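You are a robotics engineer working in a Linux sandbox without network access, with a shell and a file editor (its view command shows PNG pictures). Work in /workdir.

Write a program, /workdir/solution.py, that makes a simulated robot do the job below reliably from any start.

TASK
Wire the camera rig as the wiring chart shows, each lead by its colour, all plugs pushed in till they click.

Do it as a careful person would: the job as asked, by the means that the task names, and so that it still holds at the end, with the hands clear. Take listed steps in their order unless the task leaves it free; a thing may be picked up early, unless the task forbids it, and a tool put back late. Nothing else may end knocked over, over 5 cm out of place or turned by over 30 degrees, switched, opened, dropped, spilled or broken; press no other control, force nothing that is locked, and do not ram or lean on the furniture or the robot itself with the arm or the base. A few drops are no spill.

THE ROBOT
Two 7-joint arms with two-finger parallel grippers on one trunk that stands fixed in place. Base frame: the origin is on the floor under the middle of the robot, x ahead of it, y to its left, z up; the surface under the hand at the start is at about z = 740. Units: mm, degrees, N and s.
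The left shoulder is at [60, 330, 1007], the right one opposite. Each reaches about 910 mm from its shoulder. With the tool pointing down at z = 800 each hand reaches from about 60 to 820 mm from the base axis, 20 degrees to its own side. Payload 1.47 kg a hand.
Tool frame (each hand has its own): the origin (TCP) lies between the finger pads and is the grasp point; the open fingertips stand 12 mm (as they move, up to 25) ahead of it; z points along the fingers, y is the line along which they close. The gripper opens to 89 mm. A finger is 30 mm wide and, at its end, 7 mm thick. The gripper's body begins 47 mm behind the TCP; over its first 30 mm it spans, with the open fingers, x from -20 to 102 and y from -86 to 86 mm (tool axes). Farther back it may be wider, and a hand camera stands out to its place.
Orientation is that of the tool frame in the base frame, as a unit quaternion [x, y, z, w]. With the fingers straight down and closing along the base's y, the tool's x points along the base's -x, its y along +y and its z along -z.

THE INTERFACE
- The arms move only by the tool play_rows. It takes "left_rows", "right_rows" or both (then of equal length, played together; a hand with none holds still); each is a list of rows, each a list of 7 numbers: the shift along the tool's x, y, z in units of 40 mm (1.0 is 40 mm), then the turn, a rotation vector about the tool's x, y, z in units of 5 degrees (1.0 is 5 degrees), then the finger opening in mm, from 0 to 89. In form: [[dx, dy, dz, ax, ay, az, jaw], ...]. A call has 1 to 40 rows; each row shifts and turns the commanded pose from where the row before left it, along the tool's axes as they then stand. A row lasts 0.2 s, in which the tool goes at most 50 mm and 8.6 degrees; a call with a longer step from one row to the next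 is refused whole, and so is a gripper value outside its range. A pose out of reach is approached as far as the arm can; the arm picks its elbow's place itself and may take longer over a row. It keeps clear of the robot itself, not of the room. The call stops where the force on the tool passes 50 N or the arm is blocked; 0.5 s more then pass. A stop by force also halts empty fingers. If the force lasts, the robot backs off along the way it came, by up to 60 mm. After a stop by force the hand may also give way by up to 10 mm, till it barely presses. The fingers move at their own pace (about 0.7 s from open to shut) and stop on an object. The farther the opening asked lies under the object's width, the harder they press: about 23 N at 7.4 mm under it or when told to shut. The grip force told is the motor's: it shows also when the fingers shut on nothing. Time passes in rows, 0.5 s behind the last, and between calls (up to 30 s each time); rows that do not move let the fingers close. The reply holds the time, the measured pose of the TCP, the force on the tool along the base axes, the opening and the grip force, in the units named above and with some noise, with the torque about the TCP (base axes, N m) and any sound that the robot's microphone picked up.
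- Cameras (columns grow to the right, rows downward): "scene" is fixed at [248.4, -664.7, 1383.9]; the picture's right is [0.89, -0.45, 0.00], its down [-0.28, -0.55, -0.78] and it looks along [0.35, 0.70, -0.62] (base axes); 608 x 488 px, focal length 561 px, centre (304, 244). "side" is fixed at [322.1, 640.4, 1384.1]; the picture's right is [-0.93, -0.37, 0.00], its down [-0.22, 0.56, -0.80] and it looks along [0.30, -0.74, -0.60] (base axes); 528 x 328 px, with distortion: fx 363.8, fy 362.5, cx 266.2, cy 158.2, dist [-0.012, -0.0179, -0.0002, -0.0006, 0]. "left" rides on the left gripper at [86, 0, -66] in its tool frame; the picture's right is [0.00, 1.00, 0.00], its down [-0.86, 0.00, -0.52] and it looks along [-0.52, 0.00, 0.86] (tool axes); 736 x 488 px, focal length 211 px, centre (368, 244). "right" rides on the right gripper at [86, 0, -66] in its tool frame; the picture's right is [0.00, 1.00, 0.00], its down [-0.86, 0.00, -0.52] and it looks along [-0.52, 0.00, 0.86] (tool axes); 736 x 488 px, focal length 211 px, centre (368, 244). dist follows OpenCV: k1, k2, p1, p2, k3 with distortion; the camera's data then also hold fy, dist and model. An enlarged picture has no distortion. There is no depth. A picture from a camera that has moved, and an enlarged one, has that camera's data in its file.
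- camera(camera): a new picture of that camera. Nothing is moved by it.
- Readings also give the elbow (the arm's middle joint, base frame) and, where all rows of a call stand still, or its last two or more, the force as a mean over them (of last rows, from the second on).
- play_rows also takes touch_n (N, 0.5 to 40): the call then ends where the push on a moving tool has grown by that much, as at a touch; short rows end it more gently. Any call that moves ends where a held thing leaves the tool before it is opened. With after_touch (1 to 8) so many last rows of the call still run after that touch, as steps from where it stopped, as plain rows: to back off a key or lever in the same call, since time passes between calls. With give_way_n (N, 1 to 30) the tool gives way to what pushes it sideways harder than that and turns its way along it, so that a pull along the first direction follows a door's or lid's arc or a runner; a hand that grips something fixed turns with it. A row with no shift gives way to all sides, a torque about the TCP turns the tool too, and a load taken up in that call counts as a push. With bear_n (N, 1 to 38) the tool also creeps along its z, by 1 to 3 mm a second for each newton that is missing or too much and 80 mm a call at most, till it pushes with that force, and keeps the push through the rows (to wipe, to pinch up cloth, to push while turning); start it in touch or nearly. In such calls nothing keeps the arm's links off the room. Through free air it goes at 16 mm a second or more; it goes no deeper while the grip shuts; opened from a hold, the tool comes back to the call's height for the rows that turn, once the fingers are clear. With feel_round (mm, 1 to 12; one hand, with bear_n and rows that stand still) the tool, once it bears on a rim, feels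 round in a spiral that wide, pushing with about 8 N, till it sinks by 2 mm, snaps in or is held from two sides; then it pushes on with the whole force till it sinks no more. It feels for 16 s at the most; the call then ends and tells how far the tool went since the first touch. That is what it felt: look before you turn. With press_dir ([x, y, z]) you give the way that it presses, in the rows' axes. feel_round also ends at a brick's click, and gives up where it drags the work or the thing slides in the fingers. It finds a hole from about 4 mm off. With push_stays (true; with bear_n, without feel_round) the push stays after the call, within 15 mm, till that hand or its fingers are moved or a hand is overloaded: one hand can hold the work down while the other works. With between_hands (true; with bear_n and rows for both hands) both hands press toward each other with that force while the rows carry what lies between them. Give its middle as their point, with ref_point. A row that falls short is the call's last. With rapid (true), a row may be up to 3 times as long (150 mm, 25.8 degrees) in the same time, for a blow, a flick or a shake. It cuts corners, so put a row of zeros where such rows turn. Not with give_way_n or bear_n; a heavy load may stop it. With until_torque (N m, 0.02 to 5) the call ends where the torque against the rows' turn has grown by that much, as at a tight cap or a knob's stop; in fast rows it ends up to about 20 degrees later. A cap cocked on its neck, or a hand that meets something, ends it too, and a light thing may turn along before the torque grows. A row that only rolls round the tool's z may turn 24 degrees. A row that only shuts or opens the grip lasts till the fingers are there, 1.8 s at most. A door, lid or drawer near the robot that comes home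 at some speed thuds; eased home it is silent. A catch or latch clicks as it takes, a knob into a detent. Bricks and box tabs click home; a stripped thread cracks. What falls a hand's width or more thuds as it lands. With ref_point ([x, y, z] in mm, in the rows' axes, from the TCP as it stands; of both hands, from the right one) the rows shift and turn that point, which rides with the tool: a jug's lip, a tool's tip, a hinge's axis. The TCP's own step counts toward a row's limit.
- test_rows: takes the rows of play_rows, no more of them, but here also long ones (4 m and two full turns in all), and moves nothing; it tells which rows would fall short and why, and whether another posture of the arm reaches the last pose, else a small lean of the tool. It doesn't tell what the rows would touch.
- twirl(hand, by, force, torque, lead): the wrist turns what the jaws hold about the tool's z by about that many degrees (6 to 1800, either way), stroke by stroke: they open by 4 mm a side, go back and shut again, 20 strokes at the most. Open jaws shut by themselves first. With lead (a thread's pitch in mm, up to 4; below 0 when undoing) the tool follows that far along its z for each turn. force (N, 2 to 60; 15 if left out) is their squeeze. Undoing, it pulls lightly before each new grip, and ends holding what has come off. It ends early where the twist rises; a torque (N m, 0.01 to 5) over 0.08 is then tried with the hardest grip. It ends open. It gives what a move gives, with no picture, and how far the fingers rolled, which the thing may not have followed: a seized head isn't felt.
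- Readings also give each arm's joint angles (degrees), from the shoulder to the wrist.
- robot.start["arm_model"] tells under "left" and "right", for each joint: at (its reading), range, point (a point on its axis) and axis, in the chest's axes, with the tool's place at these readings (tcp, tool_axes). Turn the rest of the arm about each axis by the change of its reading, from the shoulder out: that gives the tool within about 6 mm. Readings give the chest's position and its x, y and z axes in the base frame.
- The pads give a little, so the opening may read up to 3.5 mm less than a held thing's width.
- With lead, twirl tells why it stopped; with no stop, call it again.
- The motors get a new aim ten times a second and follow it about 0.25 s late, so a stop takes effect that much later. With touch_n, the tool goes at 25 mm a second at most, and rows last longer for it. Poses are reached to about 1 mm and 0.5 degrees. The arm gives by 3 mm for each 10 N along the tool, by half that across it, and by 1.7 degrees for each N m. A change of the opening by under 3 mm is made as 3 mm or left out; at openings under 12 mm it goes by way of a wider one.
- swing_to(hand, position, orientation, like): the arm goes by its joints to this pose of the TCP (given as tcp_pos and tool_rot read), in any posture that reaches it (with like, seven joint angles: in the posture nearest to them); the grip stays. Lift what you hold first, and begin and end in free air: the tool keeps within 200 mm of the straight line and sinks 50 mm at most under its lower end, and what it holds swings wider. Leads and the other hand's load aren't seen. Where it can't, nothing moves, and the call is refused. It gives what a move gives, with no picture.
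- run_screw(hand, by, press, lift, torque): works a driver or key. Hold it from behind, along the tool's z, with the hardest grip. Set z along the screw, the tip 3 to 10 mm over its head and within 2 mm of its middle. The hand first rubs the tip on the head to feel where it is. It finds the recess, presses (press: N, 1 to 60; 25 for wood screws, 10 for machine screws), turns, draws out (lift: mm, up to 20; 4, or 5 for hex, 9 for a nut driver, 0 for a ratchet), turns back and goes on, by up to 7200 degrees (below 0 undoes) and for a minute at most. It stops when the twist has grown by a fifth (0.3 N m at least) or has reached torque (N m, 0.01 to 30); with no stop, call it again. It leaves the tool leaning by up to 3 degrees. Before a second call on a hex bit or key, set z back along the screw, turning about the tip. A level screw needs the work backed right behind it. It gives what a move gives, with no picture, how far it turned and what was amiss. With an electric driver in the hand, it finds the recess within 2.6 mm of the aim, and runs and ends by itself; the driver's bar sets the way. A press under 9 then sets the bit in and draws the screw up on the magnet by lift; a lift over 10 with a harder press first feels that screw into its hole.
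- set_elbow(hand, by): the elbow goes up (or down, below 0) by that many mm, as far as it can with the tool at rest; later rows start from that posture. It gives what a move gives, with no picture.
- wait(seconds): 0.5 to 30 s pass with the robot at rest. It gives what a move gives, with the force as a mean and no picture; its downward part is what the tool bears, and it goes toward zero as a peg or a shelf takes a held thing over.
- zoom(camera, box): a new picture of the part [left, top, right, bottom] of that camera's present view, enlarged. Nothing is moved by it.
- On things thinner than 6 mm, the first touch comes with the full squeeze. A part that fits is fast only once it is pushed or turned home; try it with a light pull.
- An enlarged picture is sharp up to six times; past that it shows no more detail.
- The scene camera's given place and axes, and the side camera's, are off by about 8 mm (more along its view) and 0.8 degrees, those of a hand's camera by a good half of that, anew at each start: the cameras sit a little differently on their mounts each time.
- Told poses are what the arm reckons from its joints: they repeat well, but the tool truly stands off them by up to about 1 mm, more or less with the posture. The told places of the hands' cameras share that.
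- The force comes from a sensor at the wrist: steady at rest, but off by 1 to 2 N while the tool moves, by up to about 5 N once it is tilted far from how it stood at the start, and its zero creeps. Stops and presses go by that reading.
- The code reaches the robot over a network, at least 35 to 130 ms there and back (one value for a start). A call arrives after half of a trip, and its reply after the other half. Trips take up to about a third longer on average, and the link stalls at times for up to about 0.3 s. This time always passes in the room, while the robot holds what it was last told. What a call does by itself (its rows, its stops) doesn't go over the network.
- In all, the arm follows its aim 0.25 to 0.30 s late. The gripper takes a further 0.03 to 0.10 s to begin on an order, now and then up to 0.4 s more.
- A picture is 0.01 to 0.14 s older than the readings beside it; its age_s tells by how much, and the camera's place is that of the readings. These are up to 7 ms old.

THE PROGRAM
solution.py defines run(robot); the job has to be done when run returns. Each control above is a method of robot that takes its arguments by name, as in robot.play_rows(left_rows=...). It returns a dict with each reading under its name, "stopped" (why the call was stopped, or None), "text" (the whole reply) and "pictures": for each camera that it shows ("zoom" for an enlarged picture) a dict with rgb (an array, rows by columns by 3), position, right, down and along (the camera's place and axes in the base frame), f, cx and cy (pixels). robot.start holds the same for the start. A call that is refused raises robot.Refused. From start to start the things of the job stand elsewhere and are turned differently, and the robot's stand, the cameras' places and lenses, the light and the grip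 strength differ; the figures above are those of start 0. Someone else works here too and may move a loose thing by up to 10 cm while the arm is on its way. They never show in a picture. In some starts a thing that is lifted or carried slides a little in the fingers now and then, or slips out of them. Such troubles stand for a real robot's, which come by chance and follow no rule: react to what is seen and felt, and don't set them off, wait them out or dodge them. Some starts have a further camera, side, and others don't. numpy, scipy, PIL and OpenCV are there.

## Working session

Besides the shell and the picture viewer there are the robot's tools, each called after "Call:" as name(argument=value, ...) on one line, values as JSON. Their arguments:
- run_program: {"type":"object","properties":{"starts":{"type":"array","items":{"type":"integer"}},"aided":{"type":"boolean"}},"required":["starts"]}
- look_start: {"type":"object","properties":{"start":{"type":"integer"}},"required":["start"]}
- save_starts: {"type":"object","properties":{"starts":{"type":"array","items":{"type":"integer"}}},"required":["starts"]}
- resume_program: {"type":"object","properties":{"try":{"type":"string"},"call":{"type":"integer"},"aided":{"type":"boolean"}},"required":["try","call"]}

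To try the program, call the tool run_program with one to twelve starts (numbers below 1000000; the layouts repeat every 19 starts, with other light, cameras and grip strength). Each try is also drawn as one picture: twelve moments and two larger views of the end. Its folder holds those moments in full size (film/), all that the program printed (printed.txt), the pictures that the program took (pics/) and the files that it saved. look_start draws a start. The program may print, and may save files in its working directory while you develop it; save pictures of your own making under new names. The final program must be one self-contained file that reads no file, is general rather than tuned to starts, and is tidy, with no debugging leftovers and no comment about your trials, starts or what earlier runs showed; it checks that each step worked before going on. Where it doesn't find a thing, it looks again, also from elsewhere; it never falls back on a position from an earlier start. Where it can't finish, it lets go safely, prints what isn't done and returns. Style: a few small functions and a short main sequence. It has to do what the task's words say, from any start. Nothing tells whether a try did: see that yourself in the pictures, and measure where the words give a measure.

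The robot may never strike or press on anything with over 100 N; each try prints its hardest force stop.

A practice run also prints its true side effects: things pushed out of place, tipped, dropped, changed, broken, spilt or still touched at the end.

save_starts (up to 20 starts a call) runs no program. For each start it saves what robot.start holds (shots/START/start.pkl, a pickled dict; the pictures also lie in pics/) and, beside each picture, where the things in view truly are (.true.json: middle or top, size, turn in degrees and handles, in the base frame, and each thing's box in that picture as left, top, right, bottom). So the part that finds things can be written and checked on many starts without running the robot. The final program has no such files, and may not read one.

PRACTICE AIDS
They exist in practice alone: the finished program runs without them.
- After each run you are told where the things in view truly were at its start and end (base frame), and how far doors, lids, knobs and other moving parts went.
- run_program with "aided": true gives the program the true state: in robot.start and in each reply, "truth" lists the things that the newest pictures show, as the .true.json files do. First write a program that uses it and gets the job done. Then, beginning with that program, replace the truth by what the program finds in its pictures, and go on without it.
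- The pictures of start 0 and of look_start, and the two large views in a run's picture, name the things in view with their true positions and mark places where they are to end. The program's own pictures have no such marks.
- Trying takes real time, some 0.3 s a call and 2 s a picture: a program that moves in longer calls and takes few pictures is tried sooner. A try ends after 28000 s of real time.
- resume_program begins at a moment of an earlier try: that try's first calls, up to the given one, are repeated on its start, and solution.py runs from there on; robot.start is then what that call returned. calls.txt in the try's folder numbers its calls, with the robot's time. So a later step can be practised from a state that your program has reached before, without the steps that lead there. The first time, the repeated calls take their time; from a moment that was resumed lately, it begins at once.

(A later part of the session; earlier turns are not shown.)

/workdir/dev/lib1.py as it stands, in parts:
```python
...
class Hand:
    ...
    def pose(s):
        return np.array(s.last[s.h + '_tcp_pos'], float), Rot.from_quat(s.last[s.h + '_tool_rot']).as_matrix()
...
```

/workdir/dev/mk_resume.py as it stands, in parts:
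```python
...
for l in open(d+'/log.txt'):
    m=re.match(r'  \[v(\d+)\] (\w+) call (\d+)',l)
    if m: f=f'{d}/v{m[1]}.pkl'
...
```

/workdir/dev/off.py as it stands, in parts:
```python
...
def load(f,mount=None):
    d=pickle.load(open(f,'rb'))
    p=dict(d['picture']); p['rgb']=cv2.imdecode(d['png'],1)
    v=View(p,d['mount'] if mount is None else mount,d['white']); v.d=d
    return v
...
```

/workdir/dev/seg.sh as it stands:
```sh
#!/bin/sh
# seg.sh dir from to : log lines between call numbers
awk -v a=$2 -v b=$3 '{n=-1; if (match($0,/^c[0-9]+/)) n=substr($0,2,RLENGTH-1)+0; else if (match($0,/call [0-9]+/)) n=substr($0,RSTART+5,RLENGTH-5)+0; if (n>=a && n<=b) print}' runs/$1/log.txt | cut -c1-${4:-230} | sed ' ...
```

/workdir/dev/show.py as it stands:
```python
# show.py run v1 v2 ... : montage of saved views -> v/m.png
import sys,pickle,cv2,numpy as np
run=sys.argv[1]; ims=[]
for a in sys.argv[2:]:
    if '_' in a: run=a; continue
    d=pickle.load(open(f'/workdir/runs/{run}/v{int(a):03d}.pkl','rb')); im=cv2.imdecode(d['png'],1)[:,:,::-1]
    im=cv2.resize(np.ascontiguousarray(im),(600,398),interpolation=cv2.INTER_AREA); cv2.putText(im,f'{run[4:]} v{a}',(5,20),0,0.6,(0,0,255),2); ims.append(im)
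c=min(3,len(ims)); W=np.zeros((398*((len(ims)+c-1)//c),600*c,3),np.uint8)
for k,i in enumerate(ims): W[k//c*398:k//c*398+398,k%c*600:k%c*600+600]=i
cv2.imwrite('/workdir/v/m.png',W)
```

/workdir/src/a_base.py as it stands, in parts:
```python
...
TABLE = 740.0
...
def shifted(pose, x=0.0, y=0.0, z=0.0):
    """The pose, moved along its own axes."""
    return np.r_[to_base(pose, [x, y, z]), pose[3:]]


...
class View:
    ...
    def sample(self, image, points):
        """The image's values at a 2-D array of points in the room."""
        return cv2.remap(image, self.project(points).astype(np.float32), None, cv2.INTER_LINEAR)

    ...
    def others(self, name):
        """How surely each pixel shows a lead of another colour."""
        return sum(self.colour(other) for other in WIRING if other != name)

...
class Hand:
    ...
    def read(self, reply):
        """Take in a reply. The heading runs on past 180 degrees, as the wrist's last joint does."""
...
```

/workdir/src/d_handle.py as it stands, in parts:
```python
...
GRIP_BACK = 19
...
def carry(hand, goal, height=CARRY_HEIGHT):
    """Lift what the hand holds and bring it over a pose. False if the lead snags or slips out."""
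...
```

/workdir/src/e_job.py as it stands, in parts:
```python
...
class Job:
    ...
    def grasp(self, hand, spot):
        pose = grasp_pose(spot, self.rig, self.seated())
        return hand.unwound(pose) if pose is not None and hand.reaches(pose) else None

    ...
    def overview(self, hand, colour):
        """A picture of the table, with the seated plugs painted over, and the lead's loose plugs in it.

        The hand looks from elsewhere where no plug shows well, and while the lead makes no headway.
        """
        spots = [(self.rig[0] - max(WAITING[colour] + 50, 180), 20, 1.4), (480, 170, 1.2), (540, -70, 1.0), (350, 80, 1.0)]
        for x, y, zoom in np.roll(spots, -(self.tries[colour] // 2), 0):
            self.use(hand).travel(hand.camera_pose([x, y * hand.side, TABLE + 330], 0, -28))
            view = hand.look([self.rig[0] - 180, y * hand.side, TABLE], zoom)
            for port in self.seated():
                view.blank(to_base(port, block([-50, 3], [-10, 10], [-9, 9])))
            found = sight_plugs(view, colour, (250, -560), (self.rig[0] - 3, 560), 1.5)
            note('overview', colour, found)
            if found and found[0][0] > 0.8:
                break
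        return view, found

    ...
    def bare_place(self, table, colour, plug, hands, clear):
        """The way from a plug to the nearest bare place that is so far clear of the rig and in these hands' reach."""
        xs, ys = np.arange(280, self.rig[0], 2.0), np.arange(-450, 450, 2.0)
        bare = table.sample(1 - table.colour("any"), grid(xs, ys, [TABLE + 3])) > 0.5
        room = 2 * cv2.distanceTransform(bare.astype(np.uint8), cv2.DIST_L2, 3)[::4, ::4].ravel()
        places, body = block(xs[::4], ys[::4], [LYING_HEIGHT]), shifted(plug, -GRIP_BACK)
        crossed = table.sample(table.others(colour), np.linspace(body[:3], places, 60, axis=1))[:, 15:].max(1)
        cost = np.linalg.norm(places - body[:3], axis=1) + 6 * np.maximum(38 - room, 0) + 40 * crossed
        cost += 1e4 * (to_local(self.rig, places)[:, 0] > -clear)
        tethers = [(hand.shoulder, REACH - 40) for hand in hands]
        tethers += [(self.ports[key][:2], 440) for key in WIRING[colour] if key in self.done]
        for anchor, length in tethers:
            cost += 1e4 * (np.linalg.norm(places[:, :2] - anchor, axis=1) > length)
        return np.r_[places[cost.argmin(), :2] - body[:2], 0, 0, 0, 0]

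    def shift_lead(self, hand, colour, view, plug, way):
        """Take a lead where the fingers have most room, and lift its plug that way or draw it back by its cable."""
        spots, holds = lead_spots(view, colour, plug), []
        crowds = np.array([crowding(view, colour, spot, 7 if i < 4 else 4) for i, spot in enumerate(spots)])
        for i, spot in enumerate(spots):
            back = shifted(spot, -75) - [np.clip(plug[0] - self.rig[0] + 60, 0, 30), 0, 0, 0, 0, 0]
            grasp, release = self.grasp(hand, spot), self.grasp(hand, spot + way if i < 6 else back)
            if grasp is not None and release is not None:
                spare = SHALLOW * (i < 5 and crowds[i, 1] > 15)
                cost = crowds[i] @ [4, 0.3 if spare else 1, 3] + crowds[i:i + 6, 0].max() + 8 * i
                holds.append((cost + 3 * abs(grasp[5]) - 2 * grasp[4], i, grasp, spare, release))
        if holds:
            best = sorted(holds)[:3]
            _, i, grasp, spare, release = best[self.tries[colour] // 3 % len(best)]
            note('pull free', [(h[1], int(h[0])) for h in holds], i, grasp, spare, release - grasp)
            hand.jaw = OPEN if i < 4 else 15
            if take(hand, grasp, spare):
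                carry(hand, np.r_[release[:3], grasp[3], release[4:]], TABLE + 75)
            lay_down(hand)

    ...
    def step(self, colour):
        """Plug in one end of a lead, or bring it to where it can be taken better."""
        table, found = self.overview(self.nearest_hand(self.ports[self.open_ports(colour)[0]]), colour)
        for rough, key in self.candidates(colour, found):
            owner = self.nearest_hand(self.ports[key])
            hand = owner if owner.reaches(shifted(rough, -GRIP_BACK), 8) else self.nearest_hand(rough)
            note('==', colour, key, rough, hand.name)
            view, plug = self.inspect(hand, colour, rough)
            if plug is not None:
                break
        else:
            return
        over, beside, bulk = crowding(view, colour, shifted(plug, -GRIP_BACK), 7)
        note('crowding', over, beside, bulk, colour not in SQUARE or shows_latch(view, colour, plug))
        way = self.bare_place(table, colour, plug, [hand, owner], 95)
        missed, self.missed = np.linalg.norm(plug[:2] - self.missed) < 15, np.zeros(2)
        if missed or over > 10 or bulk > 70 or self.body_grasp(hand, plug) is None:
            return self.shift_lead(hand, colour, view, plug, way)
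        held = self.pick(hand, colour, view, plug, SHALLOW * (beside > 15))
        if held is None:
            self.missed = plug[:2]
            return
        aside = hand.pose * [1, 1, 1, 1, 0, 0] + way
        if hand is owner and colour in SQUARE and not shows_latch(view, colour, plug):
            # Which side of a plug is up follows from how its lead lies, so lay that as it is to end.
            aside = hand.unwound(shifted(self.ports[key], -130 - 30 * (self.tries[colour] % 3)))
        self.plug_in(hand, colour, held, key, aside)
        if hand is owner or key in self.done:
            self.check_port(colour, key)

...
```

```bash
cd /workdir && cp -r src src_021 && python dev/brief.py 'runs/021_*' | sed -E 's/SHORT[0-9]+/S/g; s/(S )+/S+ /g; s/(\|[A-Z])[0-9]+ pull /\1/g' | cut -c1-700; grep -c REFUSED runs/021_*/log.txt | grep -v ":0"; grep -h "SWINGSTOP" runs/021_*/log.txt | head -3; grep -B1 " overview " runs/021_start79/log.txt | grep "\[v" | head -18 | cut -c1-30 | tr '\n' ' '
```

```text
start79 S+ |O|O|B|B|G|G|y221 OK |y256 OK |g293 OK |g327 aside chk:None |g362 aside chk:None |g397 pull |g421 OK |b458 OK |b493 NOLATCH aside chk:None |b527 unseen |b533 |b539 |b545 unseen |b554 unseen |b560 |b569 unseen |b578 |b587 unseen NOLATCH |b612 unseen NOLATCH pull |b636 unseen NOLATCH |b660 unseen NOLATCH pull |o686 OK |o723 OK chk:None |b788 NOLATCH aside chk:None |b823 unseen pull |b847 NOLATCH |b871 NOLATCH pull |b894 unseen NOLATCH |b919 NOLATCH pull |b942 NOLATCH |b966 NOLATCH pull chk:None |b1020 NOLATCH |b1044 NOLATCH pull |b1067 NOLATCH aside chk:None |b1101 unseen |b1107 unseen |b1113 unseen |b1122 unseen |b1128 unseen |b1134 unseen |b1140 |b1149 unseen NOLATCH aside chk:Non
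start81 |O|O|B|B|G|G|y223 OK |y260 OK |g295 OK |g335 OK |b373 OK |b410 OK |o447 OK |o484 OK
start82 |O|O|B|B|G|G|y216 OK |y250 OK |g284 OK |g324 pull |g347 OK |b384 aside chk:None |b418 OK |b452 aside chk:None |b486 OK |o524 OK |o562 OK
start85 |O|O|B|B|G|G|y217 OK |y252 OK |g288 OK |g329 OK |b366 OK |b400 OK |o440 OK |o481 |o487 |o493 |o511 OK
start86 |O|O|B|B|G|G|y215 OK |y250 ? OK |g288 OK |g329 OK |b367 OK |b401 OK |o440 ? OK |o483 OK
start87 |O|O|B|B|G|G|y221 OK |y256 OK |g290 OK |g330 OK |b372 OK |b406 OK |o443 OK |o480 OK
start88 |O|O|B|B|G|G|y216 OK |y252 OK |g286 OK |g326 OK |b364 OK |b401 OK |o439 OK |o479 OK
start89 |O|O|B|B|G|G|y216 OK |y250 OK |g285 aside chk:None |g326 OK |g368 OK |b407 aside chk:None |b441 OK |b480 OK |o518 OK |o556 OK
start91 S+ |O|O|B|B|GSTOP185:the held thing left the tool; SNAG |G|G|y240 OK |y277 OK |g314 aside chk:None |g348 aside chk:None |g382 OK |g418 OK |b458 OK |b493 OK |o532 OK |o570 OK
start92 |O|O|B|B|G|G|y225 OK |y260 OK |g295 OK |g339 OK |b376 OK |b410 OK |o448 OK |o486 OK
start93 |O|O|B|B|G|G|y215 OK |y250 OK |g285 OK |g326 OK |b363 OK |b398 OK |o437 OK |o475 OK
start94 |O|O|B|B|G|G|y222 OK |y257 OK |g294 OK |g334 OK |b371 OK |b405 OK |o442 OK |o479 OK
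  [v017] left call 65 blue plu   [v019] left call 89 blue plu   [v021] left call 112 blue pl   [v022] left call 115 blue pl   [v024] left call 138  q [45,   [v026] left call 161  q [46,   [v027] left call 164  q [38,   [v029] right call 191  q [13   [v031] right call 215  q [24   [v032] left call 221 green p   [v037] left call 256 green p   [v042] left call 293 green p   [v047] left call 327  q [37,   [v052] left call 362 green p   [v057] left call 397  q [6,    [v059] left call 421  q [25,   [v064] right call 458  q [-1   [v069] right call 493  q [68 
```

```bash
cd /workdir && python dev/show.py 021_start79 17 21 24 27 32 42 47 64 69
```

```text
(no output)
```

View /workdir/v/m.png

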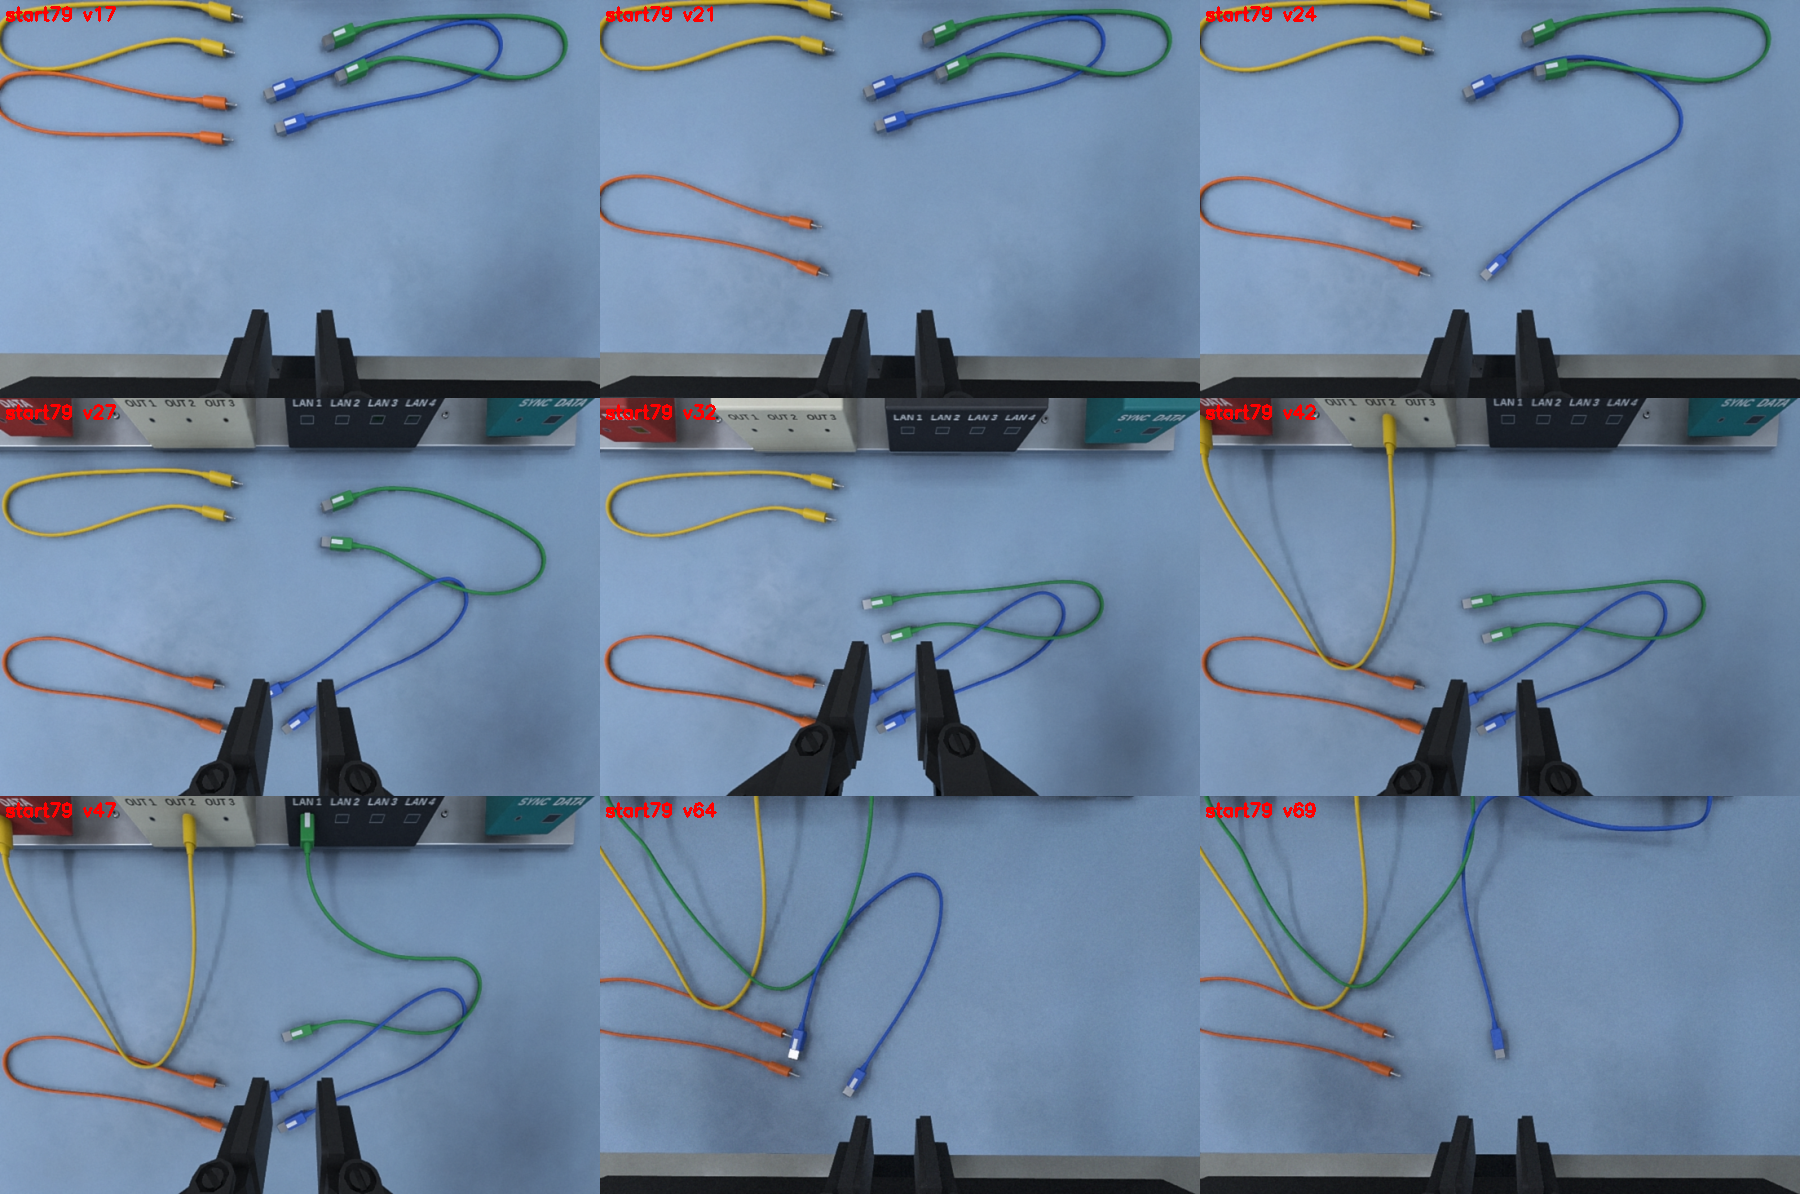

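```bash
cd /workdir && cat > dev/first_views.py <<'EOF'
import sys,glob,re,pickle,cv2,numpy as np
ims={}
for d in sorted(sum([glob.glob('runs/'+a) for a in sys.argv[2:]],[])):
    L=open(d+'/log.txt').read().split('\n')
    vs=[re.match(r'  \[v(\d+)',L[i-1])[1] for i,l in enumerate(L) if ' overview '+sys.argv[1] in l]
    im=cv2.imdecode(pickle.load(open(f'{d}/v{vs[0]}.pkl','rb'))['png'],1)[:,:,::-1]
    n=int(d.split('start')[1]); im=cv2.resize(np.ascontiguousarray(im),(480,318),interpolation=cv2.INTER_AREA)
    im=im[:170] if sys.argv[1]=='orange' else im[40:300]
    cv2.putText(im,f'{n%19} ({n})',(5,im.shape[0]-8),0,0.6,(0,0,255),2); ims[n%19]=im
ims=[ims[k] for k in sorted(ims)]; h,w=ims[0].shape[:2]; c=4
W=np.zeros((h*((len(ims)+c-1)//c),w*c,3),np.uint8)
for k,i in enumerate(ims): W[k//c*h:k//c*h+h,k%c*w:k%c*w+w]=i
cv2.imwrite('v/m.png',W)
EOF
python dev/first_views.py orange '014_*' '021_*'
```

```text
(no output)
```

View /workdir/v/m.png

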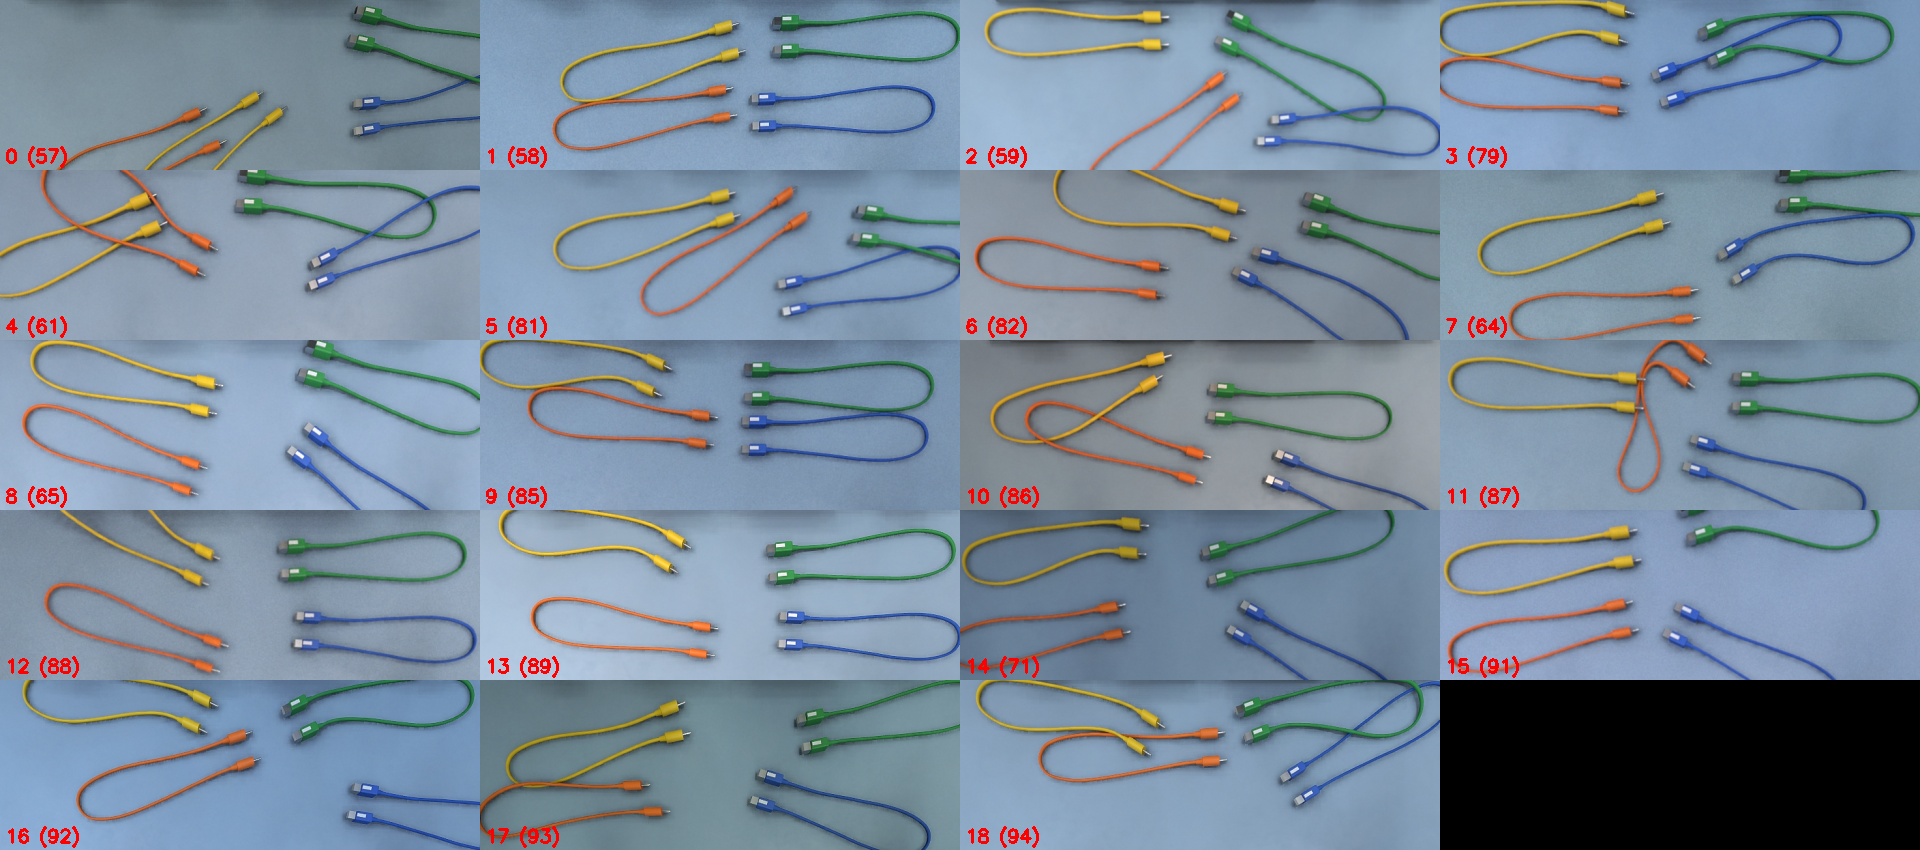

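```bash
cd /workdir && for s in 79:327:396 82:384:417 82:452:485 89:285:325 89:407:440 91:314:381; do IFS=: read a b c <<< $s; echo "--- $a"; sh dev/seg.sh 021_start$a $b $c 150 | grep "held\|in hand\|aside\|carry\|in?\|push\|grip\|left the tool" | cut -c1-130; done; echo; sh dev/seg.sh 021_start85 478 512 150 | grep -v "touch"
```

```text
--- 79
c345 grip 0.60 [ 0. -0.6 1.3] 14.50
c345 held [ 19.5 0. -19.3 -0. -0.1 0. ]
c349 in hand [ 16.9 0. -19.3 0. -6.9 -0.4] 0.97
c349 aside [512. 37.5 765.6 108. 0. 0. ]
c380 grip 5.16 [-0.7 -0.5 1.7] 14.50
c380 held [ 18.4 0. -12.9 0. -6.9 -0. ]
c384 in hand [ 14.8 0. -19.2 0. -5.9 -0.3] 0.95
c384 aside [576.2 78.7 773.7 87.1 0. 0. ]
--- 82
c401 grip 0.30 [ 0. -0.1 -0.2] 14.70
c401 held [ 18.7 0. -19. 0. 0.1 -0. ]
c405 in hand [ 18. -0. -18.3 0. -7.6 -0.2] 0.95
c405 aside [456.2 -81.8 765.3 83.1 0. 0. ]
--- 82
c469 grip 0.40 [-0.1 -0.3 -0.3] 14.40
c469 held [ 19.4 0. -19. -0. -0.3 -0. ]
c473 in hand [ 18.2 0. -18.6 0. -6.7 -0.8] 0.94
c473 aside [392.2 -34.4 765.4 95.9 0. 0. ]
--- 89
c306 grip -0.10 [ 0. 0.3 -0.5] 14.30
c306 held [ 19.1 -0. -18.6 -0. 0.1 -0. ]
c310 in hand [ 16.7 -0. -19.8 -0. -17.6 0.9] 0.90
c310 aside [559.6 -90. 764.9 100.9 0. 0. ]
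--- 89
c424 grip 0.20 [ 0.4 0.7 -0.8] 14.30
c424 held [ 18.9 0. -19. -0. 0.4 0. ]
c428 in hand [ 17.8 -0. -18.6 0. -9.8 1.1] 0.94
c428 aside [440.3 -97.8 765.2 93.2 0. 0. ]
--- 91
c331 grip -0.60 [ 0.1 -0.2 0.1] 14.40
c331 held [ 19.1 -0. -18.1 0. -0.1 -0. ]
c335 in hand [ 17.3 0. -19.2 0. -3.4 0.3] 0.97
c335 aside [559.5 45.7 764.4 106. 0. 0. ]
c365 grip -0.70 [ 0.3 -0.3 0.3] 14.80
c365 held [ 19.1 -0. -18. -0. -0.1 -0. ]
c369 in hand [ 17.6 0. -19.2 0. -13. -1.7] 0.95
c369 aside [519.7 21.9 764.3 104.3 0. 0. ]

 [v064] right call 478 q [-13, -64, 65]
c478 overview orange ((0.80, [ 272.2 -94.7 746.3 -110. 0. 0. ]), (0.77, [430. 164.7 746.3 130. 0. 0. ]), (0.70, [496.2 103. 746.3 -4
 [v065] right call 481 q [-28, -47, 54]
c481 overview orange ((0.81, [433. 163.2 746.3 130. 0. 0. ]), (0.70, [488.7 110.5 746.3 -40. 0. 0. ]), (0.61, [ 384.5 160. 746.3 -180.
c481 == orange (CAMERA B, SYNC) [433. 163.2 746.3 130. 0. 0. ] right
 [v066] right call 487 q [37, 32, 8]
c487 == orange (CAMERA B, SYNC) [488.7 110.5 746.3 -40. 0. 0. ] right
 [v067] right call 493 q [53, 33, 2]
c493 == orange (CAMERA B, SYNC) [ 384.5 160. 746.3 -180. 0. 0. ] right
 [v068] right call 499 q [47, 40, 2]
 [v069] right call 502 q [37, -26, 22]
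c502 overview orange ((0.78, [ 272.2 -96.2 746.3 -110. 0. 0. ]), (0.77, [430. 164.7 746.3 130. 0. 0. ]), (0.71, [497.7 101.5 746.3 -4
 [v070] right call 505 q [29, -28, -2]
c505 overview orange ((0.79, [433. 163.2 746.3 130. 0. 0. ]), (0.68, [490.2 109. 746.3 -40. 0. 0. ]), (0.66, [418.1 168.5 746.3 30. 
 [v071] right call 508 q [34, 11, 15]
c508 overview orange ()
 [v072] right call 511 q [43, -37, 12]
c511 overview orange ((1.24, [ 272.2 -94.7 746.3 -110. 0. 0. ]), (0.85, [433. 161.7 746.3 130. 0. 0. ]), (0.70, [494.7 104.5 746.3 -4
c511 == orange (CAMERA B, SYNC) [ 272.2 -94.7 746.3 -110. 0. 0. ] right
```

```bash
cd /workdir && grep -B1 " overview orange" runs/021_start85/log.txt | cut -c1-130 | sed 's/  */ /g' | head -12; python dev/show.py 021_start85 54 59 64 65 71 72
```

```text
 [v014] left call 55 orange plug [534.0, 54.0, 746.0] hd -98.0 tilt 90 local [ 97. 34.8 -306.7] q [-13, -64, 64]
c55 overview orange ((1.37, [ 574.6 35.2 746.3 -100. 0. 0. ]), (1.35, [ 531.1 39.7 746.3 -100. 0. 0. ]), (0.
--
 [v016] left call 78 q [30, -27, 29]
c78 overview orange ((1.35, [584.8 29.8 746.3 -70. 0. 0. ]), (1.31, [ 341.2 41.8 746.3 -110. 0. 0. ]), (0.61, [4
--
 [v018] left call 102 q [45, -24, 16]
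c102 overview orange ((1.28, [ 339.7 38.8 746.3 -110. 0. 0. ]), (1.10, [ 390.1 21.7 746.3 -100. 0. 0. ]))
--
 [v059] left call 440 q [-13, -64, 64]
c440 overview orange ((1.32, [ 339.7 37.3 746.3 -110. 0. 0. ]), (1.14, [ 390.1 21.7 746.3 -100. 0. 0. ]))
--
```

View /workdir/v/m.png

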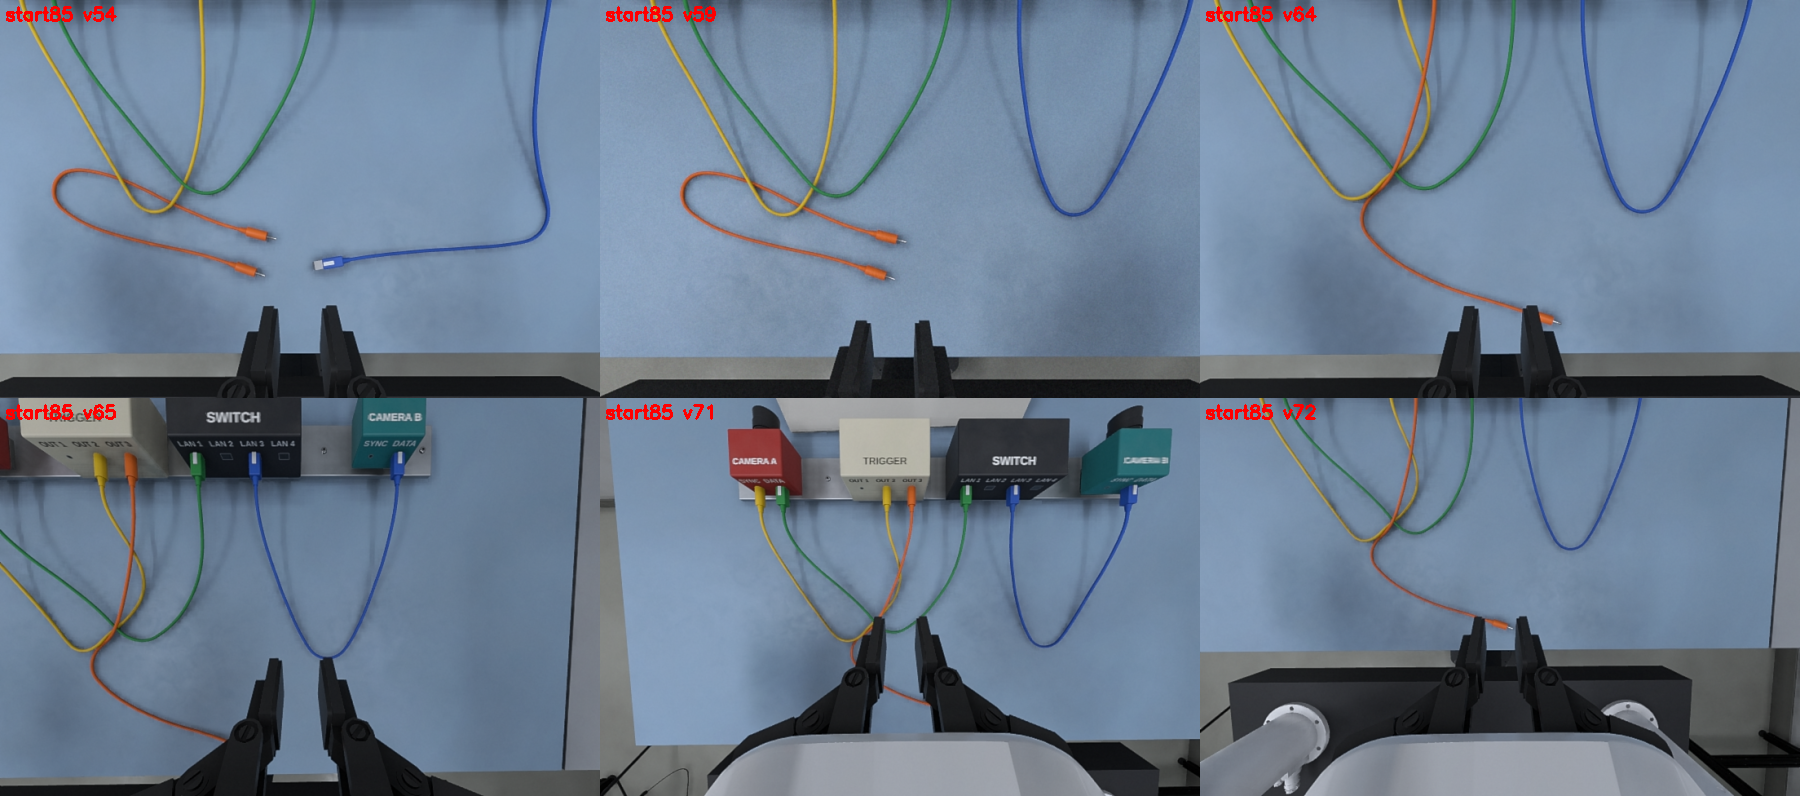

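```bash
cd /workdir && grep -h " inspect \[" runs/014_*/log.txt runs/021_*/log.txt | sed 's/.*inspect \[ *//' | awk '{print int($1)}' | sort -n | head -14 | tr '\n' ' '; python - <<'EOF'
def sub(f,a,b,n=1):
    s=open(f).read(); assert s.count(a)==n,(f,a,s.count(a)); open(f,'w').write(s.replace(a,b))
A,C,D,E='src/a_base.py','src/c_plugs.py','src/d_handle.py','src/e_job.py'
sub(E,'20, 1.4), (480, 170, 1.2), (540, -70, 1.0), (350, 80, 1.0)]','20, 1.4), (280, 80, 1), (480, 170, 1.2), (540, -70, 1)]')
sub(E,'(250, -560)','(220, -560)')
sub(E,'found[0][0] > 0.8:','found[0][0] > 0.85:')
s=open(C).read()
s+='''

def crossing(view, colour, start, ends):
    """For each of these ends, how surely another lead lies across the straight way to it."""
    return view.sample(view.others(colour), np.linspace(start, ends, 60, axis=1))[:, 15:].max(1)
'''
open(C,'w').write(s)
sub(E,'''        crossed = table.sample(table.others(colour), np.linspace(body[:3], places, 60, axis=1))[:, 15:].max(1)
''','''        crossed = crossing(table, colour, body[:3], places)
''')
sub(E,'''plug, way):
        """Take a lead where the fingers have most room, and lift its plug that way or draw it back by its cable."""''','''plug, way, lift=50):
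        """Take a lead where the fingers have most room, and move its plug that way or draw it back by its cable."""''')
sub(E,"carry(hand, np.r_[release[:3], grasp[3], release[4:]], TABLE + 75)","carry(hand, np.r_[release[:3], grasp[3], release[4:]], hand.pose[2] + lift)")
sub(E,'''                self.shift_lead(hand, colour, view, plug, way)

    def wire''','''                # Lifted, a cable that lies under another lead could sweep over that one's plug and hook round it.
                body = shifted(plug, -GRIP_BACK)[:3]
                free = crossing(table, colour, body, [body + way[:3]]) < 0.5
                self.shift_lead(hand, colour, view, plug, way, 4 if free else 50)

    def wire''')
sub(E,"release - grasp)","release - grasp, lift)")
EOF
./build.sh; python -m py_compile solution.py
```

```text
273 275 295 302 312 314 317 319 322 324 326 326 330 331 
```

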